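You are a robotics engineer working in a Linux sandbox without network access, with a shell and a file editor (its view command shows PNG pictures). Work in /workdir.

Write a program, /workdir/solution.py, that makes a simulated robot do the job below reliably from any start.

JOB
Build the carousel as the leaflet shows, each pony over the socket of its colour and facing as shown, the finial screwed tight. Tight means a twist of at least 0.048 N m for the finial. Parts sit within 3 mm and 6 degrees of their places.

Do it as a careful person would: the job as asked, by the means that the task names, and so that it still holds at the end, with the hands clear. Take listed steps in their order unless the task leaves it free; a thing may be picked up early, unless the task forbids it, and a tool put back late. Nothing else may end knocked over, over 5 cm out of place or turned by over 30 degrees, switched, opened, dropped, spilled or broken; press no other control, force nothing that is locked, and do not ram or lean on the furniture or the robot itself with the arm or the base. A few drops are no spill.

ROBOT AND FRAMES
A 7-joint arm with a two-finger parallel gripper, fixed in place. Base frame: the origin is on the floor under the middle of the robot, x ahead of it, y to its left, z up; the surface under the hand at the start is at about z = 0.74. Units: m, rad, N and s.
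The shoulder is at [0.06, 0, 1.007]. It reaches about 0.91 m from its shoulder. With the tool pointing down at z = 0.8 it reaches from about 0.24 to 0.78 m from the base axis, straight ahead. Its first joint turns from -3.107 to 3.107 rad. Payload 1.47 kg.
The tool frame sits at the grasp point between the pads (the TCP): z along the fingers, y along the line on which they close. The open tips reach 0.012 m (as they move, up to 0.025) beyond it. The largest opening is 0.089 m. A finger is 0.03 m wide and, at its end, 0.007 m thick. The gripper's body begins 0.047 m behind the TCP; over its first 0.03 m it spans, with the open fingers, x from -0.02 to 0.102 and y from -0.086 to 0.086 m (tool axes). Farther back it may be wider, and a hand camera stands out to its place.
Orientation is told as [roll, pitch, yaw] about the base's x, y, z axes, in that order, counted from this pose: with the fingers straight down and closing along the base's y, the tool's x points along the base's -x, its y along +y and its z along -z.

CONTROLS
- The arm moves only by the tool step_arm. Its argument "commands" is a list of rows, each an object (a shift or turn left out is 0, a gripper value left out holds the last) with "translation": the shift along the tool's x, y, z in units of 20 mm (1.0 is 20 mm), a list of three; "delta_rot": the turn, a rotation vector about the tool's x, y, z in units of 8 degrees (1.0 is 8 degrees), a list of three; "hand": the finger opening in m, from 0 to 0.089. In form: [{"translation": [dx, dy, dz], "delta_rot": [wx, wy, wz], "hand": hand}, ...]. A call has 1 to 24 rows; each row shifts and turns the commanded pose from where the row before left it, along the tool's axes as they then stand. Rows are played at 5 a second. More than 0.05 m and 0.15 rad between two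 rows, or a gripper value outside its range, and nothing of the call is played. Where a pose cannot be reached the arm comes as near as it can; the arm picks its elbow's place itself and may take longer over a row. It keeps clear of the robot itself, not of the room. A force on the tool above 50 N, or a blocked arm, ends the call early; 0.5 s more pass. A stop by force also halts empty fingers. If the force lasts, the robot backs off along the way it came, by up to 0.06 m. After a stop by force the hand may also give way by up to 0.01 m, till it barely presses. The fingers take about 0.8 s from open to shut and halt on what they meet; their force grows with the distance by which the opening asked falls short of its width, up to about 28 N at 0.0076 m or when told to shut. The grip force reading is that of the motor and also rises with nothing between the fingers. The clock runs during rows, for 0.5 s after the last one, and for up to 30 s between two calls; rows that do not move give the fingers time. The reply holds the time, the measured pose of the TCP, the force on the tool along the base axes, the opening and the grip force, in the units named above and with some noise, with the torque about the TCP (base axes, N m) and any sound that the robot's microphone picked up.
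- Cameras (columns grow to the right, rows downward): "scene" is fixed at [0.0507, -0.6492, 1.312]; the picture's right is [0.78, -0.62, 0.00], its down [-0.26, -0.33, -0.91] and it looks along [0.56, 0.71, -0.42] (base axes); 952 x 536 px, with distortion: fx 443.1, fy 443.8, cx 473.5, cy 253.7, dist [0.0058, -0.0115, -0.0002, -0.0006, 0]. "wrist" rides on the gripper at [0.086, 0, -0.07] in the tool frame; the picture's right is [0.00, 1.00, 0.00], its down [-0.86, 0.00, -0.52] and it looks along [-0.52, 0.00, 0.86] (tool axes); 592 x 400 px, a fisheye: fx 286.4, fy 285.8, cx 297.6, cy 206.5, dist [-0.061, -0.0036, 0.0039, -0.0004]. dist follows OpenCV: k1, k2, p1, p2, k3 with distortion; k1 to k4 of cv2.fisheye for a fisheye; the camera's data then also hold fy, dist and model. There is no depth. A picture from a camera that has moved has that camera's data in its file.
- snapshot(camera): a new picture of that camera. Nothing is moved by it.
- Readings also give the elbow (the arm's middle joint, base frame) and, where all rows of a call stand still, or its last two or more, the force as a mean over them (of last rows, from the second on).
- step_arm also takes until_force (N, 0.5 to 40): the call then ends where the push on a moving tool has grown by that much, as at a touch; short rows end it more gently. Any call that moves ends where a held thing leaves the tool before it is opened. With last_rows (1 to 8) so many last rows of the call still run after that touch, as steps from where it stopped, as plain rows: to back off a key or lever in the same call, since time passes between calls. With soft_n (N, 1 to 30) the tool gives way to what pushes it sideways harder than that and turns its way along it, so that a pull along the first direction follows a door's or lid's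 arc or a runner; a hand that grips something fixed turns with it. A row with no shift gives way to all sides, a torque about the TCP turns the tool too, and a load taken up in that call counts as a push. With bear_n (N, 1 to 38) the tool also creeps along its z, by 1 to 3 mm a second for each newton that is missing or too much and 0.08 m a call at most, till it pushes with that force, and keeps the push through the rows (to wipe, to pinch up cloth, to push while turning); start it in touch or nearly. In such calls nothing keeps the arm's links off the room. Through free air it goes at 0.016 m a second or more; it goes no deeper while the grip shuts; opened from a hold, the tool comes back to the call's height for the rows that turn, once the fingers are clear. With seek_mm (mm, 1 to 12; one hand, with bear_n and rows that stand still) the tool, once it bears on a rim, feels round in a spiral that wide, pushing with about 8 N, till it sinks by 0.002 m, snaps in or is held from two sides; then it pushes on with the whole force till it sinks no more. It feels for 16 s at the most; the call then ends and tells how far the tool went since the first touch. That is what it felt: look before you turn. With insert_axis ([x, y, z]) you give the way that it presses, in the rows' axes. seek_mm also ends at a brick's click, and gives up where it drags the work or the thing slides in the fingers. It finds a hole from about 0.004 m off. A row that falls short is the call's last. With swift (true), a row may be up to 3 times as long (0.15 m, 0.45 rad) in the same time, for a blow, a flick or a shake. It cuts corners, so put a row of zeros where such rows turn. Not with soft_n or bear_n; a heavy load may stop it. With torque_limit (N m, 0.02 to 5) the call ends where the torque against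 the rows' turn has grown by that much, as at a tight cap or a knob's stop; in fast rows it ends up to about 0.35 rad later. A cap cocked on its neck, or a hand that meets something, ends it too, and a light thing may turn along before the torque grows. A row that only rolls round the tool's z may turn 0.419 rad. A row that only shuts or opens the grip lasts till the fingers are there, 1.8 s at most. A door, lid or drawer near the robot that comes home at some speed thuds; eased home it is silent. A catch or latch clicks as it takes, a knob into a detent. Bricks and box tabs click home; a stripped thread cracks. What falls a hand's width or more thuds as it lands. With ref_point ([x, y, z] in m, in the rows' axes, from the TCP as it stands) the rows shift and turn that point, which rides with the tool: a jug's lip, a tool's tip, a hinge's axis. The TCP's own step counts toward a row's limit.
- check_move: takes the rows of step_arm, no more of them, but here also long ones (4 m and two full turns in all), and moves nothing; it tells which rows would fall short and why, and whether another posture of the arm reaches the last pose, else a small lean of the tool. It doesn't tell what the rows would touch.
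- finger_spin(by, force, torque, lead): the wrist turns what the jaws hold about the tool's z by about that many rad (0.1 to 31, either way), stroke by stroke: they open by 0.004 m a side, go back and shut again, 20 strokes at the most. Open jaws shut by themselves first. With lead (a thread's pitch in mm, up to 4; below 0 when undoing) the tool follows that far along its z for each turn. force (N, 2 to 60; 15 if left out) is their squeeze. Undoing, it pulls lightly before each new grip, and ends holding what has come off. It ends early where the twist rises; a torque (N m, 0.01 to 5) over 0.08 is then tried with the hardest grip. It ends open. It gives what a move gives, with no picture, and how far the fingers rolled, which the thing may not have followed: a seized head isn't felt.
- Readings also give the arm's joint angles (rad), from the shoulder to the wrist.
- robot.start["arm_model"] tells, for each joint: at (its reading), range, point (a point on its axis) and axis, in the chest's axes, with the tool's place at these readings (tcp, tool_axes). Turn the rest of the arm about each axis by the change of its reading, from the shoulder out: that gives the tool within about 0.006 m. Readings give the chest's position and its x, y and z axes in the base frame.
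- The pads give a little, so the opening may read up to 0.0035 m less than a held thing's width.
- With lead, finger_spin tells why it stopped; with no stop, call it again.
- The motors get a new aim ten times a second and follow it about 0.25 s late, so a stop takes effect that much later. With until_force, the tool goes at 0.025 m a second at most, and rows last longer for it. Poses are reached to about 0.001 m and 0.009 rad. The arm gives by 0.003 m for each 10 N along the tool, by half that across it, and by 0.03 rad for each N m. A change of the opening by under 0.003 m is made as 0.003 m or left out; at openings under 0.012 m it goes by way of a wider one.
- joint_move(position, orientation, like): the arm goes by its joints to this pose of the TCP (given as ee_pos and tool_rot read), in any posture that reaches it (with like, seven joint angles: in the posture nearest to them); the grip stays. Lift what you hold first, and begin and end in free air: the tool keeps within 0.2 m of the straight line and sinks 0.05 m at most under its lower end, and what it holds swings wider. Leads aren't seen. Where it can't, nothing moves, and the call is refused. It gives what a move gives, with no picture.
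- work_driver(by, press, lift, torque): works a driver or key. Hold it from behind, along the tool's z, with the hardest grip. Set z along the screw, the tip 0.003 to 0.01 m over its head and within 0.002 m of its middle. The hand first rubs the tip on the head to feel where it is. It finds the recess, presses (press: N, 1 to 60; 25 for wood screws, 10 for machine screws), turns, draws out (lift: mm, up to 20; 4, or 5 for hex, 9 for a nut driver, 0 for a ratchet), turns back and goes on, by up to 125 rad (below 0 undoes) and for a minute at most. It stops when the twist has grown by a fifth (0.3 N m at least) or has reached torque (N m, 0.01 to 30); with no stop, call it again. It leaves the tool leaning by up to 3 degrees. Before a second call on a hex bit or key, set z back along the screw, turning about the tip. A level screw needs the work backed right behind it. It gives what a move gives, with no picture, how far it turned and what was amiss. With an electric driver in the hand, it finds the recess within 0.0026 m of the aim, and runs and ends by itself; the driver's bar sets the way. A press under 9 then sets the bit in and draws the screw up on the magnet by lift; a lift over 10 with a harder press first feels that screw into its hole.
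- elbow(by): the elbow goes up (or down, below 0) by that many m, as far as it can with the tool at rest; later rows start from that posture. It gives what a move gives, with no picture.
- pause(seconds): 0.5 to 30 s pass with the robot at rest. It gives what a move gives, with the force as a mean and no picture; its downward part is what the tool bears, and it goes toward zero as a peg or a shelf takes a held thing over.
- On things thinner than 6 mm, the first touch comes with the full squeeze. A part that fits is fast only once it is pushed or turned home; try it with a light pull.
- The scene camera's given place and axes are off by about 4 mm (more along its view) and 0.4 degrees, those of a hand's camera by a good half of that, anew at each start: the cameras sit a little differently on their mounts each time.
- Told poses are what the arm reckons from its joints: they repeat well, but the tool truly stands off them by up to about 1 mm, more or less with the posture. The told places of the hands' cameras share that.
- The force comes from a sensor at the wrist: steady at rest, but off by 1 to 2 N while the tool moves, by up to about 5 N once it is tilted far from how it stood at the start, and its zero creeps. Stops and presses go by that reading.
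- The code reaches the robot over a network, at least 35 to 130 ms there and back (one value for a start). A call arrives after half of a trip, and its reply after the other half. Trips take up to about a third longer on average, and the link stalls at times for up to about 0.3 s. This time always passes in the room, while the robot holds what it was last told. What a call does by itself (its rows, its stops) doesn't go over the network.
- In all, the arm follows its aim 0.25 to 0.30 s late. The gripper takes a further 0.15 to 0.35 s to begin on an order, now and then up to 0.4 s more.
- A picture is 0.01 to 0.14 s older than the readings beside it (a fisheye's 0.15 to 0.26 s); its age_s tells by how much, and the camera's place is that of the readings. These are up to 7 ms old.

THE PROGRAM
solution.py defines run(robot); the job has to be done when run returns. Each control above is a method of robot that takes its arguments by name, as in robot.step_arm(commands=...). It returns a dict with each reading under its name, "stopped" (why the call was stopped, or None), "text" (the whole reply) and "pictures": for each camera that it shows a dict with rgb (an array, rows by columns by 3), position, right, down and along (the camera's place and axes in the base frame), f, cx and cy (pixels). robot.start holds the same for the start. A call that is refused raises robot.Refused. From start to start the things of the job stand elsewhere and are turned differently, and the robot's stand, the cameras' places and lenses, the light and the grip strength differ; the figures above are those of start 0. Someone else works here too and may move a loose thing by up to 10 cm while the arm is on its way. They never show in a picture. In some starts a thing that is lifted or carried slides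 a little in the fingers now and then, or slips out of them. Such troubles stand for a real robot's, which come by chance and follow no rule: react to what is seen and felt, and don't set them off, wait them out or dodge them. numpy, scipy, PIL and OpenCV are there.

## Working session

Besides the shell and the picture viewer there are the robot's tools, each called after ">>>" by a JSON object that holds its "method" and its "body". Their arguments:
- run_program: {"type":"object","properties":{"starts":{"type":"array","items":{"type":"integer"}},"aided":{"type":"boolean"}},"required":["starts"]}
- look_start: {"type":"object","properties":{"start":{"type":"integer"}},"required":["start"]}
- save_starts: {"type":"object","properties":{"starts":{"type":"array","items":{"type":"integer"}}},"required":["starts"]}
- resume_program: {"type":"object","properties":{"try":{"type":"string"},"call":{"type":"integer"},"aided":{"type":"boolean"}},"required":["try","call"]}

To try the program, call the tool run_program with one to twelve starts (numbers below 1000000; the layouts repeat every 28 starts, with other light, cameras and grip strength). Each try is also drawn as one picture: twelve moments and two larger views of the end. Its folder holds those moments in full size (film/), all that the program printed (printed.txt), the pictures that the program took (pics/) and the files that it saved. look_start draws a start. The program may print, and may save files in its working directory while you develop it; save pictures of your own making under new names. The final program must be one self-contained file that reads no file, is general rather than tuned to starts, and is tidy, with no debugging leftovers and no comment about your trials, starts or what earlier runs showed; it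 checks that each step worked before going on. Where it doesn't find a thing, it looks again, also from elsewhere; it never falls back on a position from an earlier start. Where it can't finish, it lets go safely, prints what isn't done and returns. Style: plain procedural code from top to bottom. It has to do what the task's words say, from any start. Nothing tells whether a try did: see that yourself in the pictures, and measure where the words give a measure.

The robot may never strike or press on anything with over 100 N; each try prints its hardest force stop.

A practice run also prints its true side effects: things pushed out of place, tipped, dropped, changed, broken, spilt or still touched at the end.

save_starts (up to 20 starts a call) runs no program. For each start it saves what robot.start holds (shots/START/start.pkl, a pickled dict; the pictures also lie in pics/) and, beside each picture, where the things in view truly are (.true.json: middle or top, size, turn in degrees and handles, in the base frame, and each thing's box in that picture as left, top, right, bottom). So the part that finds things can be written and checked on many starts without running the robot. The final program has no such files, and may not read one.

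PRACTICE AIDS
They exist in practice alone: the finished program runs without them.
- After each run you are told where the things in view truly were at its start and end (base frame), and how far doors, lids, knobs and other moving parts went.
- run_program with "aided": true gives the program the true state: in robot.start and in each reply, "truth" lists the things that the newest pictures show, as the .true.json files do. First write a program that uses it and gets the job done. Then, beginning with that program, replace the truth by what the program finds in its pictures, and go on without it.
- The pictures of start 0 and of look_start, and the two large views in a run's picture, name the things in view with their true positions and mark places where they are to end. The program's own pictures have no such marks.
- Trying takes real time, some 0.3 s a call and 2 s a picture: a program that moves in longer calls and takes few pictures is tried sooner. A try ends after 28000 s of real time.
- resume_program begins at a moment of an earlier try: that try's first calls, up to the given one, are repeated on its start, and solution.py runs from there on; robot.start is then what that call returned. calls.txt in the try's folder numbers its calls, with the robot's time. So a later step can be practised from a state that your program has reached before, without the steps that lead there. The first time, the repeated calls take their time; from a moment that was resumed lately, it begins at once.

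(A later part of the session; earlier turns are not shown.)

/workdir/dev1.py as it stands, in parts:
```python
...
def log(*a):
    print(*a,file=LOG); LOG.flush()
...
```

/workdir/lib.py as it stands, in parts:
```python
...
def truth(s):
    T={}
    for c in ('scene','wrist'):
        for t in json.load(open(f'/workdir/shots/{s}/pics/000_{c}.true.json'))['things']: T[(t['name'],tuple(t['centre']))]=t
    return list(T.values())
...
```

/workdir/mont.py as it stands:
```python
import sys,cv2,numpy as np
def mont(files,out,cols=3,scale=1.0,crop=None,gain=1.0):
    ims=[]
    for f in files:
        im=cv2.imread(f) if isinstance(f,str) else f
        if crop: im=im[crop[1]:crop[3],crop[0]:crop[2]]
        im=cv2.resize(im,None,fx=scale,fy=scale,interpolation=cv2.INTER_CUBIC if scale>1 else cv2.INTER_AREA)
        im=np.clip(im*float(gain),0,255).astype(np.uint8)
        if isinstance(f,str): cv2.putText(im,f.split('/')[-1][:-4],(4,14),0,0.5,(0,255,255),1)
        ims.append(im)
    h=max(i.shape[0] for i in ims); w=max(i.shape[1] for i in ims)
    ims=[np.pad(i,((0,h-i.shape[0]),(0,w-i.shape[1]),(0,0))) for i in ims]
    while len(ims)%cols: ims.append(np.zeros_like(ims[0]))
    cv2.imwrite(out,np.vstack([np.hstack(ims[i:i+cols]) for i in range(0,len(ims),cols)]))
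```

```bash
cd /workdir; cat > src/a_head.py <<'EOF'
"""Builds the toy carousel: ring, deck, poles, beads, ponies, column, roof and finial, in the leaflet's order.

Every part is modelled as a set of convex, coloured pieces. The same models serve to find the parts in the
hand camera's pictures, to measure them on the table and in the fingers, and to keep the hand clear of them.
Poses are 4 x 4 matrices; a part's own frame has its origin under its bore and z along the bore.
"""
import cv2
import numpy as np
from scipy.spatial import ConvexHull
from scipy.spatial.transform import Rotation

MM = 0.001
DEG = np.pi / 180
TABLE = 0.74

SHOULDER = np.array([0.06, 0.0, 1.007])
UPPER_ARM = np.array([0.0525, 0, 0.293])
FOREARM = np.array([-0.0775, 0, 0.3425])
WRIST_TO_TOOL = np.array([-0.076, 0, 0.2468])
OPEN = 0.088

NONE, RED, BLUE, GREEN, YELLOW, PINK, PURPLE, WOOD, BORE, IVORY, BLACK = range(11)
HUES = {RED: (-13, 12), BLUE: (205, 238), GREEN: (95, 160), PINK: (305, 346), PURPLE: (248, 292)}
SOCKETS = [('purple', PURPLE, 'long bead'), ('pink', PINK, 'short bead'),
           ('green', GREEN, 'long bead'), ('yellow', YELLOW, 'short bead')]
SOCKET_RADIUS = 56 * MM

S = {}


# ---------------------------------------------------------------- poses

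def frame(R=None, p=(0, 0, 0)):
    T = np.eye(4)
    if R is not None:
        T[:3, :3] = R
    T[:3, 3] = p
    return T


def turn(x=0.0, y=0.0, z=0.0):
    return frame(cv2.Rodrigues(np.array([x, y, z], float))[0])


def shift(x=0.0, y=0.0, z=0.0):
    return frame(None, (x, y, z))


def back(T):
    return frame(T[:3, :3].T, -T[:3, :3].T @ T[:3, 3])


def carry(T, points):
    return points @ T[:3, :3].T + T[:3, 3]


def unit(v):
    return v / (np.linalg.norm(v, axis=-1, keepdims=True) + 1e-12)


def spin_of(T):
    return Rotation.from_matrix(T[:3, :3]).as_rotvec()


def yaw_of(T):
    return np.arctan2(T[1, 0], T[0, 0])


def lean_of(T):
    return np.arccos(np.clip(T[2, 2], -1, 1))


def wrap(angle):
    return (angle + np.pi) % (2 * np.pi) - np.pi


def aim(yaw, tilt=0.0):
    """The tool pointing down with its camera toward yaw; a positive tilt raises the camera."""
    return turn(z=yaw) @ turn(y=-tilt) @ np.diag([1.0, -1, -1, 1])

EOF
cat > src/b_shapes.py <<'EOF'

# ---------------------------------------------------------------- shapes (drawn in mm)

def piece(points, colour=NONE, facing=None):
    """A convex piece. One with `facing` is paint on another piece and is seen from that side only."""
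    points = np.array(points, float) * MM
    if facing is not None:
        facing = unit(np.array(facing, float))
        points = np.vstack([points - 0.05 * MM * facing, points + 0.05 * MM * facing])
    hull = ConvexHull(points)
    centre = (points.min(0) + points.max(0)) / 2
    radius = np.linalg.norm(points - centre, axis=1).max()
    step = np.clip(radius / 9, 3 * MM, 14 * MM)
    skin = [points]
    for a, b, c in points[hull.simplices]:
        n, m = (int(np.linalg.norm(e) / step) + 1 for e in (b - a, c - a))
        i, j = np.mgrid[0:n + 1, 0:m + 1].reshape(2, -1, 1) / np.reshape([n, m], (2, 1, 1))
        skin.append((a + i * (b - a) + j * (c - a))[(i + j)[:, 0] <= 1.001])
    skin = np.vstack(skin)
    skin = skin[np.unique(np.round(skin / step), axis=0, return_index=True)[1]]
    return {'points': points[hull.vertices], 'planes': np.unique(hull.equations.round(6), axis=0), 'skin': skin,
            'centre': centre, 'radius': radius, 'colour': colour, 'facing': facing}


def lathe(profile, sides=24, at=(0, 0), arc=None):
    angles = np.arange(sides) * 2 * np.pi / sides if arc is None else np.linspace(*arc, sides + 1) * DEG
    return [(at[0] + r * np.cos(a), at[1] + r * np.sin(a), z) for r, z in profile for a in angles]


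def slab(outline, y0, y1):
    return [(x, y, z) for x, z in outline for y in (y0, y1)]


def box(x0, x1, y0, y1, z0, z1):
    return slab([(x0, z0), (x1, z0), (x1, z1), (x0, z1)], y0, y1)


def stripes(profile, count, sides, slope):
    """Red paint on every other one of `count` sectors of a turned surface."""
    width = 360 / count
    return [piece(lathe(profile, sides, arc=(a, a + width)), RED, lathe([slope], 1, arc=(a + width / 2,) * 2)[0])
            for a in np.arange(0, 360, 2 * width)]


def pony_shape(colour):
    outlines = [[(-23.8, 13), (22.3, 13), (22.3, 27), (23.3, 31), (-21, 31), (-24.5, 29)],
                [(-23.8, 0), (-14.8, 0), (-12.8, 13.2), (-23.8, 13.2)],
                [(14, 0), (22.8, 0), (22.3, 13.2), (13, 13.2)],
                [(-24.3, 29.2), (-30.5, 22.5), (-30.7, 14), (-28.3, 13.5), (-23.6, 20)],
                [(9, 30.8), (23.3, 30.8), (25, 40), (19.5, 52), (14.3, 46.5)],
                [(25, 40), (34, 37.8), (36.8, 42.5), (35.5, 45.5), (21.5, 56), (19, 51.5)]]
    saddle = [(-8.5, 31), (8.5, 31), (7.5, 21), (3.5, 18), (-3.5, 18), (-7.5, 21)]
    return ([piece(slab(outline, -8, 8), colour) for outline in outlines] +
            [piece([(x, 8 * side, z) for x, z in saddle], NONE, (0, side, 0)) for side in (-1, 1)])


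def bead_shape(height, colour):
    return [piece(lathe([(8.4, 0), (9.5, 1.3), (9.5, height - 1.3), (8.4, height)]), colour)]


def pole_piece(x=0, z=0):
    tip = [(1, 0.1), (2.8, 1.2), (4, 4)]
    return piece(lathe([(r, z + h) for r, h in tip] + [(r, z + 104 - h) for r, h in tip], 16, (x, 0)), YELLOW)


def leaflet_shape():
    """An A3 board leaning back from its lower edge, facing -x, with the boldest marks of its print."""
    sin, cos = np.sin(32 * DEG), np.cos(32 * DEG)

    def mark(colour, across, up, wide, high, arc=(0, 360)):
        ring = [(across + wide * np.cos(a), up + high * np.sin(a)) for a in np.linspace(*arc, 12) * DEG]
        return piece([(v * sin, -u, v * cos) for u, v in ring + [(across, up)]], colour, (-cos, 0, sin))

    board = piece([(v * sin + t, u, v * cos) for u in (-210, 210) for v in (0, 297) for t in (0, 3)])
    return ([board, mark(BLUE, -153, 200, 24, 13), mark(BLUE, -20, 22, 27, 9, (170, 370))] +
            [mark(RED, 127, 46, 32, 32, (a, a + 30)) for a in range(30, 390, 60)])


def part_shapes():
    sockets = [piece(lathe([(10, 7), (10, 18.2), (9.3, 19)], 24, lathe([(SOCKET_RADIUS / MM, 0)], 4)[i][:2]), colour)
               for i, (_, colour, _) in enumerate(SOCKETS)]
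    shapes = {
        'foot': [piece(lathe([(88, 0), (88, 8.5), (86.5, 10), (16, 18)], 64), BLUE),
                 piece(lathe([(4, 18), (4, 192), (2.3, 201)], 12))],
        'ring': [piece(lathe([(19, 0), (19, 8)], 32)), piece(lathe([(18.7, 8)], 32), IVORY, (0, 0, 1)),
                 piece(lathe([(4.6, 8.1)], 16), BORE, (0, 0, 1))],
        'deck': [piece(lathe([(78.5, 0), (78.5, 7)], 64), WOOD), piece(lathe([(16, 7), (16, 34)]), WOOD)] + sockets,
        'rack': [piece(box(-88, 88, -22, 22, 0, 22), WOOD)],
        'full rack': [piece(box(-88, 88, -22, 22, 0, 22), WOOD)] + [pole_piece(x, 5) for x in (-66, -22, 22, 66)],
        'pole': [pole_piece()],
        'long bead': bead_shape(28, BLUE),
        'short bead': bead_shape(12, RED),
        'column': [piece(lathe([(15.5, 0), (15.5, 83)], 8))] + stripes([(15.5, 0), (15.5, 83)], 8, 1, (1, 0))
        + stripes([(5, 83), (15.5, 83)], 8, 1, (0, 1)) + stripes([(5, 0), (15.5, 0)], 8, 1, (0, -1)),
        'roof': [piece(lathe([(84, 0), (84, 5), (14, 30)], 48))] + stripes([(84, 0), (84, 5), (14, 30)], 12, 4, (1, 3))
        + [piece(lathe([(14, 30), (14, 50)], 12))] + stripes([(14, 30), (14, 50)], 12, 1, (1, 0))
        + stripes([(5, 50), (14, 50)], 12, 1, (0, 1)),
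        'finial': [piece(lathe([(13.3, 0), (13.3, 14), (5, 19)]), YELLOW),
                   piece(lathe([(5, 19), (2, 27.5), (1, 28)], 12), YELLOW)],
        'leaflet': leaflet_shape()}
    shapes.update({name + ' pony': pony_shape(colour) for name, colour, _ in SOCKETS})
    return shapes


def finger_reach(opening):
    """How far the fingertips stand beyond the TCP; they swing on links as they open."""
    return np.sqrt(0.055 ** 2 - (opening / 2 - 0.009) ** 2) - 0.030


def hand_shape(opening):
    """The gripper in the tool frame, its four fingertip pieces first."""
    gap = round(opening / MM)
    if gap not in S['hands']:
        y, tip = gap / 2, finger_reach(gap * MM) / MM
        pad = [(-11, tip), (11, tip), (15, tip - 5), (15, tip - 38), (-15, tip - 38), (-15, tip - 5)]
        pieces = [slab(pad, s * y, s * (y + 7)) for s in (-1, 1)]
        pieces += [box(-15, 15, s * (y + 7), s * (y + 13), tip - 38, tip - 14) for s in (-1, 1)]
        pieces += [[(x, s * v, z) for v, z, w in ((y + 2, tip - 38, 15), (y + 19, tip - 38, 15), (y + 41, tip - 72, 8),
                                                  (y + 41, tip - 86, 8), (20, -60, 15)) for x in (-w, w)]
                   for s in (-1, 1)]
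        pieces += [box(-21, 21, -52, 52, -48, -47) + box(-30, 30, -48, 48, -150, -125)
                   + box(-38, 38, -18, 18, -150, -125),
                   box(-57, -30, -18, 18, -130, -86),
                   slab([(99, -62), (73, -77), (88, -102), (114, -87)], -15, 15),
                   slab([(80, -88), (88, -100), (30, -135), (30, -118)], -6, 6),
                   lathe([(40, -150), (56, -165), (56, -300)], 12)]
        S['hands'][gap] = [piece(points, BLACK) for points in pieces]
    return S['hands'][gap]

EOF
cat > src/c_vision.py <<'EOF'

# ---------------------------------------------------------------- seeing

def project(view, points):
    """Pixel places of points, by the fisheye model."""
    q = (points - view['eye'][:3, 3]) @ view['eye'][:3, :3]
    r = np.hypot(q[..., 0], q[..., 1]) + 1e-12
    angle = np.minimum(np.arctan2(r, q[..., 2]), 1.5)
    bent = angle * np.polyval([*view['dist'][3::-1], 1], angle * angle) / r
    return q[..., :2] * bent[..., None] * view['focal'] + view['middle']


def sample(image, uv, smooth=False):
    uv = uv.astype(np.float32)
    return cv2.remap(image, uv[..., 0], uv[..., 1], cv2.INTER_LINEAR if smooth else cv2.INTER_NEAREST)


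def paint(view, image, shape, T, value=None, origin=(0, 0)):
    """Draws a shape into an image, each piece in its colour or all in one value."""
    eye = carry(back(T), view['eye'][:3, 3])
    for p in shape:
        if p['facing'] is None or (eye - p['centre']) @ p['facing'] > 0:
            uv = project(view, carry(T, p['skin' if p['radius'] > 0.04 else 'points'])) - origin
            hull = cv2.convexHull(np.round(uv * 16).astype(np.int32))
            cv2.fillConvexPoly(image, hull, int(p['colour'] if value is None else value), shift=4)
    return image


def new_view(picture, tool, opening):
    told = frame(Rotation.from_matrix(np.column_stack([picture[k] for k in ('right', 'down', 'along')])).as_matrix(),
                 picture['position'])
    return {'raw': picture['rgb'], 'told': told, 'eye': told @ S['camera error'], 'tool': tool, 'opening': opening,
            'focal': np.array([picture['f'], picture['fy']]), 'middle': np.array([picture['cx'], picture['cy']]),
            'dist': np.array(picture['dist']), 'held': list(S['held'])}


def table_white(views):
    """The colour cast, taken from the grey table that fills most of the ring within the arm's reach."""
    r, a = np.meshgrid(np.linspace(0.38, 0.65, 30), np.linspace(-30, 90, 120) * DEG)
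    points = np.dstack([SHOULDER[0] + r * np.cos(a), r * np.sin(a), 0 * r + TABLE])
    rgb = np.vstack([sample(view['raw'], project(view, points)).reshape(-1, 3) for view in views]).astype(float)
    rgb = rgb[rgb.min(1) > 50]
    logs = np.log(rgb / rgb.mean(1, keepdims=True))
    white = np.median(logs, 0)
    for width in (0.1, 0.05, 0.03):
        white = np.median(logs[np.linalg.norm(logs - white, axis=1) < width], 0)
    return np.exp(white).astype(np.float32)


def develop(view):
    """Names the colour of each pixel, and marks those in which the hand does not hide the room."""
    rgb = view['raw'].astype(np.float32) / S['white']
    hue, sat, value = cv2.split(cv2.cvtColor(cv2.GaussianBlur(rgb, (0, 0), 0.6), cv2.COLOR_RGB2HSV))
    labels = np.zeros(hue.shape, np.uint8)
    vivid = (sat > 0.3) & (sat * value > 9)
    for colour, (low, high) in HUES.items():
        labels[vivid & ((hue - low) % 360 < high - low)] = colour
    labels[(labels == RED) & (sat < 0.38)] = NONE
    warm = vivid & (hue > 18) & (hue < 68)
    labels[warm] = np.where(sat + 0.022 * (np.minimum(hue, 44) - 35) > 0.62, YELLOW, WOOD)[warm]
    plain = cv2.blur((sat < 0.2).astype(np.float32), (15, 15)) > 0.7
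    around = cv2.morphologyEx(value, cv2.MORPH_CLOSE, cv2.getStructuringElement(cv2.MORPH_ELLIPSE, (29, 29)))
    labels[plain & (labels == NONE) & (value < 0.6 * around)] = BORE
    hidden = (cv2.medianBlur(view['raw'].max(2), 9) < 8).astype(np.uint8)
    paint(view, hidden, hand_shape(view['opening']), view['tool'], 1)
    for shape, grip in view['held']:
        paint(view, hidden, shape, view['tool'] @ grip, 1)
    view.update(rgb=rgb, labels=labels, clear=cv2.dilate(hidden, np.ones((5, 5), np.uint8)) == 0)
    return view


def first_hit(eye, rays, bodies):
    """For unit rays from the eye: how far the nearest piece of the bodies is, and its colour."""
    depth, colour = np.full(len(rays), np.inf), np.zeros(len(rays), int)
    for shape, T in bodies:
        start, ways = carry(back(T), eye), rays @ T[:3, :3]
        for p in shape:
            to = p['centre'] - start
            near = np.flatnonzero(to @ to - np.maximum(ways @ to, 0) ** 2 < p['radius'] ** 2)
            if len(near):
                slope = ways[near] @ p['planes'][:, :3].T + 1e-12
                t = -(p['planes'][:, :3] @ start + p['planes'][:, 3]) / slope
                enter, leave = np.where(slope < 0, t, 0).max(1), np.where(slope > 0, t, np.inf).min(1)
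                hit = (enter < leave) & (enter < depth[near])
                depth[near[hit]], colour[near[hit]] = enter[hit], p['colour']
    return depth, colour


def outline(view, shape, T, others):
    """Points on the visible colour borders of a shape, their outward normals and their colours."""
    eye = view['eye'][:3, 3]
    found = [np.zeros((0, 7))]
    for p in shape:
        points = carry(T, p['points'])
        way = carry(T, p['centre']) - eye
        along = unit(way)
        depth = (points - eye) @ along
        if p['colour'] == NONE or depth.min() < 0.01 or (p['facing'] is not None
                                                         and T[:3, :3] @ p['facing'] @ along > -0.15):
            continue
        across = unit(np.cross(along, (0.31, 0.83, 0.46)))
        flat = (points - eye) @ np.column_stack([across, np.cross(along, across)]) / depth[:, None]
        loop = cv2.convexHull(flat.astype(np.float32), returnPoints=False)[:, 0]
        loop = np.append(loop, loop[0])
        run = np.append(0, np.cumsum(np.linalg.norm(np.diff(flat[loop], axis=0), axis=1)))
        marks = np.linspace(0, run[-1], int(np.clip(run[-1] * view['focal'][0] / 2.5, 12, 120)), endpoint=False) + 1e-9
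        side = np.searchsorted(run, marks) - 1
        a, b = points[loop[side]], points[loop[side + 1]]
        at = a + (b - a) * ((marks - run[side]) / (run[side + 1] - run[side]))[:, None]
        normal = unit(np.cross(b - a, at - eye))
        normal *= -np.sign(normal @ along)[:, None]
        found.append(np.column_stack([at, normal, np.full(len(at), p['colour'])]))
    found = np.vstack(found)
    uv = project(view, found[:, :3])
    size = np.array(view['raw'].shape[1::-1])
    found = found[((uv > 5) & (uv < size - 6)).all(1) & (np.linalg.norm(uv - size / 2, axis=1) < size[0] / 2 - 12)]
    at, normal, colour = found[:, :3], found[:, 3:6], found[:, 6].astype(int)
    far = np.linalg.norm(at - eye, axis=1)
    step = normal * far[:, None] / view['focal'][0]
    depth, seen = first_hit(eye, unit(np.vstack([at - 1.2 * step, at + 2 * step]) - eye), [(shape, T)] + others)
    n = len(at)
    keep = (seen[:n] == colour) & (seen[n:] != colour) & (depth[n:] > far - 6 * MM) & (depth[:n] > far - 25 * MM)
    return at[keep], normal[keep], colour[keep]


def borders(view, at, normal, colour, reach):
    """How many pixels outward of each outline point its border really lies; NaN where there is none."""
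    pixel = np.linalg.norm(at - view['eye'][:3, 3], axis=1, keepdims=True) / view['focal'][0]
    s = np.arange(-reach - 3, reach + 3.1, 0.5)
    uv = project(view, at)
    uv = uv[:, None] + s[:, None] * (project(view, at + normal * pixel) - uv)[:, None]
    rgb = sample(view['rgb'], uv, True)
    own = (sample(view['labels'], uv) == colour[:, None]).astype(np.float32)
    change = np.roll(rgb, -1, 1) - np.roll(rgb, 1, 1)
    grey = change.mean(2)
    strength = np.hypot(np.linalg.norm(change - grey[..., None], axis=2), 0.3 * grey)
    gate = sum(np.roll(own, k, 1) for k in (2, 3, 4)) * sum(1 - np.roll(own, -k, 1) for k in (2, 3, 4)) / 9
    ivory, bore = colour == IVORY, colour == BORE
    strength[ivory], strength[bore] = np.maximum(-grey[ivory], 0), np.maximum(grey[bore], 0)
    gate[ivory] = np.roll(np.ptp(rgb, axis=2) < 0.22 * rgb.max(2), 4, 1)[ivory]
    merit = strength * (gate > 0.3) * np.sqrt(gate) * (np.abs(s) <= reach) / (1 + (s / reach) ** 2)
    best = merit.argmax(1)
    spot = s[best][:, None]
    for _ in range(3):
        weight = strength ** 2 * np.exp(-0.5 * ((s - spot) / 1.1) ** 2) + 1e-9
        spot = (weight * s).sum(1, keepdims=True) / weight.sum(1, keepdims=True)
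    return np.where(merit.max(1) > 1.5, spot[:, 0], np.nan)


def hand_bodies(view, with_held=True):
    held = [(shape, view['tool'] @ grip) for shape, grip in view['held'] if with_held]
    return [(hand_shape(view['opening']), view['tool'])] + held


def equations(view, shape, T, others, reach):
    """Rows that tie the border offsets to a small motion of the shape and to one of the camera."""
    at, normal, colour = outline(view, shape, T, others)
    if not len(at):
        return np.zeros((0, 12)), np.zeros(0)
    offset = borders(view, at, normal, colour, reach)
    eye, R = view['eye'][:3, 3], view['eye'][:3, :3]
    normal = normal * view['focal'][0] / np.linalg.norm(at - eye, axis=1, keepdims=True)
    return np.hstack([normal, np.cross(at - T[:3, 3], normal), -normal @ R, -np.cross(at - eye, normal) @ R]), offset


def solve(A, offset, prior, moved, scale):
    """Robust least squares; `prior` weighs the motion made so far, `moved`, back toward zero."""
    A, offset = A[np.isfinite(offset)], offset[np.isfinite(offset)]
    x = np.zeros(A.shape[1])
    for width in (4 * scale, 2 * scale, scale, scale):
        w = 1 / (1 + ((A @ x - offset) / width) ** 2)
        x = np.linalg.solve((A.T * w) @ A + prior, (A.T * w) @ offset - prior @ moved)
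    return x


def nudged(T, x):
    return shift(*(T[:3, 3] + x[:3])) @ turn(*x[3:]) @ frame(T[:3, :3])


def fit(views, shape, T, slack, others=(), reaches=(8, 4, 2, 2), axes=np.eye(3), in_hand=False):
    """Fits a shape's pose to the views. `slack` tells how freely it may shift along and turn about `axes`.

    Returns the pose, the share of its outline that the pictures confirm, and the number of outline points.
    """
    both = np.kron(np.eye(2), axes)
    prior = both @ np.diag(1 / np.maximum(slack, 1e-6) ** 2) @ both.T
    moved = np.zeros(6)
    for reach in reaches:
        rows = [equations(view, shape, T, list(others) + hand_bodies(view, not in_hand), reach) for view in views]
        A, offset = np.vstack([a[:, :6] for a, _ in rows]), np.concatenate([b for _, b in rows])
        x = solve(A, offset, prior, moved, max(0.5, reach / 6))
        T, moved = nudged(T, x), moved + x
    return T, (np.abs(A @ x - offset) < 1.2).sum() / max(len(offset), 1), len(offset)


def calibrate(views, parts):
    """Finds how the camera sits on its mount, from parts that stood still while it moved round them."""
    flat = [1, 1, 1e-6, 1e-6, 1e-6, 1]
    prior = np.diag(1 / np.array(flat * len(parts) + [0.5 * MM] * 3 + [0.001] * 3) ** 2)
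    moved = np.zeros(len(prior))
    for reach in (10, 6, 3, 2, 2):
        blocks, offsets = [], []
        for view in views:
            for i, part in enumerate(parts):
                others = bodies(without=[part]) + hand_bodies(view)
                rows, offset = equations(view, shape_of(part), part['pose'], others, reach)
                block = np.zeros((len(rows), len(prior)))
                block[:, 6 * i:6 * i + 6], block[:, -6:] = rows[:, :6], rows[:, 6:]
                blocks.append(block)
                offsets.append(offset)
        x = solve(np.vstack(blocks), np.concatenate(offsets), prior, moved, max(0.6, reach / 5))
        moved += x
        for i, part in enumerate(parts):
            part['pose'] = nudged(part['pose'], x[6 * i:6 * i + 6])
        S['camera error'] = S['camera error'] @ shift(*x[-6:-3]) @ turn(*x[-3:])
        for view in views:
            view['eye'] = view['told'] @ S['camera error']

EOF
cat > src/d_find.py <<'EOF'

# ---------------------------------------------------------------- finding things on the table

ON_TABLE = [0.05, 0.05, 0, 0, 0, 1]


def shape_of(part):
    return S['shapes'][part['kind']]


def bodies(without=()):
    return [(shape_of(part), part['pose']) for part in S['parts']
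            if part['pose'] is not None and not any(part is other for other in without)]


def rests(kind, fallen):
    """The poses in which a part can lie on the table, and the yaws that tell each of them apart."""
    pony = kind.endswith('pony')
    period = {'deck': 360, 'leaflet': 360, 'full rack': 180, 'rack': 180, 'column': 90, 'roof': 60}.get(kind, 1)
    count = {'deck': 24, 'leaflet': 36, 'full rack': 18, 'rack': 18, 'column': 3, 'roof': 4}.get(kind, 1)
    poses = [turn(z=a * DEG) for a in (range(0, 360, 15) if pony else np.arange(count) * period / count)]
    if fallen and pony:
        poses += [turn(z=a * DEG) @ turn(x=side * 90 * DEG) for a in range(0, 360, 15) for side in (-1, 1)]
    elif fallen and kind in ('pole', 'long bead', 'short bead', 'column', 'finial'):
        rolls = (22.5, 67.5) if kind == 'column' else (0,)
        lying = [turn(z=a * DEG) @ turn(y=90 * DEG) @ turn(z=roll * DEG) for roll in rolls
                 for a in range(0, 360 if kind == 'finial' else 180, 10 if kind == 'pole' else 15)]
        poses = lying if kind == 'pole' else poses + lying
    points = np.vstack([p['points'] for p in S['shapes'][kind]])
    return [shift(z=TABLE - carry(T, points)[:, 2].min()) @ T for T in poses]


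def unexplained(view, known):
    """The view's colour labels, and where neither the hand nor a known thing covers the picture."""
    covered = np.zeros_like(view['labels'])
    for shape, T in known:
        paint(view, covered, [p for p in shape if p['facing'] is None], T, 1)
    return view['clear'] & (cv2.dilate(covered, np.ones((3, 3), np.uint8)) == 0)


def overlap(view, free, shape, T, colours):
    """Drawn against seen colours round a pose: pixels in common and in all for each colour, and the offset."""
    uv = project(view, carry(T, np.vstack([p['points'][::2] for p in shape if p['colour'] in colours])))
    low = np.maximum(uv.min(0) - 6, 0).astype(int)
    high = np.minimum(uv.max(0) + 7, free.shape[::-1]).astype(int)
    if (high - low < 8).any():
        return np.zeros((len(colours), 2))
    window = np.s_[low[1]:high[1], low[0]:high[0]]
    drawn = paint(view, np.zeros_like(view['labels'][window]), shape, T, None, low)[free[window]]
    seen = view['labels'][window][free[window]]
    return np.array([[((drawn == c) & (seen == c)).sum(), ((drawn == c) | (seen == c)).sum()] for c in colours])


def likeness(views, frees, shape, T):
    colours = sorted({p['colour'] for p in shape} - {NONE, IVORY})
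    common, whole = sum(overlap(view, free, shape, T, colours) for view, free in zip(views, frees)).T
    return np.mean(common / (whole + 10))


def seeds(views, frees, colour, height, size, near, count):
    """Places where the views agree that there is a patch of this colour and about this size."""
    cell = 4 * MM if near is None else 2.5 * MM
    x, y = ((np.arange(-0.3, 1.0, cell), np.arange(-0.8, 1.0, cell)) if near is None
            else (np.arange(-0.15, 0.15, cell) + c for c in near[:2]))
    grid = np.dstack([*np.meshgrid(x, y), np.full((len(y), len(x)), height)])
    hits, looks = 0, 0.3
    for view, free in zip(views, frees):
        uv = project(view, grid)
        hits = hits + sample(((view['labels'] == colour) & free).astype(np.float32), uv, True)
        looks = looks + sample(free.astype(np.float32), uv)
    share = hits / looks
    blob = cv2.GaussianBlur(share, (0, 0), size / cell / 1.6) - cv2.GaussianBlur(share, (0, 0), size / cell * 1.4)
    radius = np.linalg.norm(grid[..., :2] - SHOULDER[:2], axis=2)
    peak = (blob >= cv2.dilate(blob, np.ones((7, 7)))) & (blob > 0.03) & (radius > 0.17) & (radius < 0.95)
    return grid[peak][np.argsort(-blob[peak])[:count]]


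def find(kind, views, known, near=None, fallen=False):
    """The likeliest pose of a part of this kind that no known thing accounts for, and how like it looks."""
    shape = S['shapes'][kind]
    colour = {'ring': BORE, 'leaflet': RED}.get(kind) or next(p['colour'] for p in shape if p['colour'])
    marks = np.vstack([p['skin'] for p in shape if p['colour'] == colour])
    middle = marks.mean(0)
    size = min(np.linalg.norm(marks - middle, axis=1).mean(), 0.02 if kind in ('pole', 'column') else 0.06)
    poses = rests(kind, fallen)
    frees = [unexplained(view, known) for view in views]
    trials = []
    for height in {round(carry(T, middle)[2], 3) for T in poses}:
        for seed in seeds(views, frees, colour, height, size, near, 5):
            uv = [project(view, seed)[None, None] for view in views]
            order = np.argsort([np.linalg.norm(view['eye'][:3, 3] - seed) + 9 * (not sample(view['clear'] * 1.0, u))
                                for view, u in zip(views, uv)])[:2]
            best = [views[i] for i in order], [frees[i] for i in order]
            tries = [shift(*(seed - carry(T, middle))[:2]) @ T for T in poses
                     if round(carry(T, middle)[2], 3) == height]
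            scores = [likeness(*best, shape, T) for T in tries]
            trials += [(scores[i], tries[i], best[0]) for i in np.argsort(scores)[::-1][:3]]
    results = [(0, None)]
    for _, T, best in sorted(trials, key=lambda trial: -trial[0])[:6]:
        T, share, _ = fit(best, shape, T, ON_TABLE, known, (12, 8, 4, 2))
        results.append((np.sqrt(likeness(views, frees, shape, T) * share), T))
    return max(results, key=lambda result: result[0])[::-1]

EOF
cat > off.py <<'EOF'
import pickle, sys, time, glob, os
for f in ('a_head','b_shapes','c_vision','d_find'): exec(compile(open(f'/workdir/src/{f}.py').read(),f,'exec'))
import lib
from mont import mont
np.set_printoptions(suppress=True,precision=2,linewidth=200)
S.update(hands={},held=[],parts=[],shapes=part_shapes()); S['camera error']=np.eye(4)
PAL=np.array([(128,128,128),(0,0,255),(255,0,0),(0,200,0),(0,255,255),(200,100,255),(160,0,120),(60,130,190),(0,0,0),(255,255,255),(30,30,30)],np.uint8)
def load(run,n=6):
    V=pickle.load(open(f'/workdir/runs/{run}/views.pkl','rb')); S['camera error']=np.eye(4); S['parts']=[]
    vs=[new_view(p,T,0.0889) for t,p,T in V]; S['white']=table_white(vs[:n])
    return [develop(v) for v in vs]
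def overlay(view,items,scale=2,crop=None):
    im=cv2.resize(np.clip(view['rgb']*1.3,0,255).astype(np.uint8)[:,:,::-1],None,fx=scale,fy=scale,interpolation=cv2.INTER_CUBIC)
    for i,(shape,T) in enumerate(items):
        at,n,c=outline(view,shape,T,items[:i]+items[i+1:]+hand_bodies(view,False))
        if not len(at): continue
        off=borders(view,at,n,c,3)
        for u,o in zip(project(view,at),off):
            cv2.circle(im,tuple(np.round(((u+.5)*scale-.5)*16).astype(int)),12,(0,255,0) if abs(o)<0.7 else (0,200,255) if abs(o)<1.5 else (0,0,255) if np.isfinite(o) else (255,0,255),-1,cv2.LINE_AA,4)
    return im if crop is None else im[crop[1]*scale:crop[3]*scale,crop[0]*scale:crop[2]*scale]
EOF
cat > t1.py <<'EOF'
exec(open('off.py').read())
for s in (0,2,9,16,21):
    vs=load(f'007_start{s}'); tr=lib.truth(s); out=[]; t0=time.time()
    for kind in ['foot','roof','deck','leaflet','full rack','column']+[n+' pony' for n,_,_ in SOCKETS]+['finial','long bead','long bead','short bead','short bead','ring']:
        T,sc=find(kind,vs[:6],bodies())
        if T is None: out.append(f'{kind}: none'); continue
        S['parts'].append({'kind':kind,'pose':T})
        c=[np.linalg.norm(np.array(t['centre'][:2])-T[:2,3])*1000 for t in tr if kind.split()[-1] in t['name']]
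        out.append('%s %.2f %s'%(kind[:7],sc,'%.0f'%min(c) if c else ''))
    print(s,'%.0fs'%(time.time()-t0),' | '.join(out))
    calibrate(vs,[p for p in S['parts'] if p['kind'] in('foot','deck','roof')]); print(S['camera error'][:3,3]*1000,spin_of(S['camera error'])*1000)
    pickle.dump((S['parts'],S['camera error']),open(f'runs/007_start{s}/w.pkl','wb'))
    if s==9: mont([overlay(vs[3],bodies(),2)[:600],overlay(vs[7],bodies(),2)[:600],PAL[vs[3]['labels']]//(2-vs[3]['clear'][...,None]).astype(np.uint8),PAL[vs[7]['labels']]],'v/a.png',2,0.8)
EOF
python3 t1.py
```

```text
0 1s foot: none | roof: none | deck: none | leaflet: none | full rack: none | column: none | purple pony: none | pink pony: none | green pony: none | yellow pony: none | finial: none | long bead: none | long bead: none | short bead: none | short bead: none | ring: noneTraceback (most recent call last):
  File "/workdir/t1.py", line 11, in <module>
    calibrate(vs,[p for p in S['parts'] if p['kind'] in('foot','deck','roof')]); print(S['camera error'][:3,3]*1000,spin_of(S['camera error'])*1000)
    ~~~~~~~~~^^^^^^^^^^^^^^^^^^^^^^^^^^^^^^^^^^^^^^^^^^^^^^^^^^^^^^^^^^^^^^^^^^
  File "c_vision", line 211, in calibrate
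    return _nx.concatenate(arrs, 0, dtype=dtype, casting=casting)
           ~~~~~~~~~~~~~~~^^^^^^^^^^^^^^^^^^^^^^^^^^^^^^^^^^^^^^^
ValueError: need at least one array to concatenate
```

```bash
cd /workdir; python3 -c "
exec(open('off.py').read())
vs=load('007_start0'); v=vs[2]; print(S['white'],v['clear'].mean(),np.bincount(v['labels'].ravel()),v['eye'],v['tool'])
print(project(v,np.array([0.475,-0.046,0.74])))
"
```

```text
[0.93 1.04 1.03] 0.03433277027027027 [193888   2546  11272    568   1247    159     43  16920  10157] [[-0.97 -0.24 -0.08  0.54]
 [-0.26  0.91  0.32  0.06]
 [ 0.    0.33 -0.94  1.15]
 [ 0.    0.    0.    1.  ]] [[ 0.25 -0.97  0.05  0.52]
 [-0.95 -0.26 -0.2   0.12]
 [ 0.21  0.   -0.98  1.06]
 [ 0.    0.    0.    1.  ]]
[360.86  59.74]
```

```bash
cd /workdir; sed -i "s/paint(view, hidden, hand_shape(view\['opening'\]), view\['tool'\], 1)/paint(view, hidden, hand_shape(view['opening'])[:IN_VIEW], view['tool'], 1)/; s/return \[(hand_shape(view\['opening'\]), view\['tool'\])\] + held/return [(hand_shape(view['opening'])[:IN_VIEW], view['tool'])] + held/" src/c_vision.py; sed -i 's/^OPEN = 0.088/OPEN = 0.088\nIN_VIEW = 7  # this many of the hand'"'"'s pieces show in its own camera/' src/a_head.py; python3 t1.py
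```

```text
0 3s foot 0.96 2 | roof 0.76  | deck 0.81 4 | leaflet 0.69  | full ra 0.74  | column 0.65 3 | purple  0.85 3 | pink po 0.88 5 | green p 0.86 2 | yellow  0.80 6 | finial 0.73  | long be 0.81 4 | long be 0.70 3 | short b 0.86 3 | short b 0.82 3 | ring 0.60 2
[ 1.79 -1.03 -2.08] [-1.94  1.72 -1.71]
2 3s foot 0.96 2 | roof 0.17  | deck 0.78 2 | leaflet 0.56  | full ra 0.70  | column 0.60 4 | purple  0.76 4 | pink po 0.88 3 | green p 0.85 5 | yellow  0.81 4 | finial 0.68  | long be 0.76 1 | long be 0.69 1 | short b 0.78 2 | short b 0.74 2 | ring 0.22 483
[ 0.52 -2.89 -1.66] [ 0.87 -1.19  0.07]
9 2s foot 0.86 1 | roof 0.18  | deck 0.75 3 | leaflet 0.60  | full ra 0.73  | column 0.75 1 | purple  0.75 5 | pink po 0.81 2 | green p 0.84 5 | yellow  0.87 3 | finial 0.74  | long be 0.84 4 | long be 0.81 0 | short b 0.87 2 | short b 0.78 2 | ring 0.19 381
[-1.88 -2.7   4.04] [-2.55  2.71  2.44]
16 3s foot 0.96 2 | roof 0.15  | deck 0.78 1 | leaflet 0.14  | full ra 0.71  | column 0.57 4 | purple  0.80 3 | pink po 0.88 2 | green p 0.79 3 | yellow  0.86 3 | finial 0.66  | long be 0.16 373 | long be 0.09 375 | short b 0.78 3 | short b 0.57 361 | ring 0.44 1045
[-1.55  1.02 -0.72] [-0.07 -0.05 -3.28]
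21 3s foot 0.97 3 | roof 0.14  | deck 0.81 4 | leaflet 0.63  | full ra 0.59  | column 0.55 3 | purple  0.86 2 | pink po 0.90 4 | green p 0.81 2 | yellow  0.85 5 | finial 0.70  | long be 0.84 3 | long be 0.79 3 | short b 0.76 3 | short b 0.74 4 | ring 0.22 630
[ 1.18 -0.77 -1.28] [-1.39  3.41 -0.52]
```

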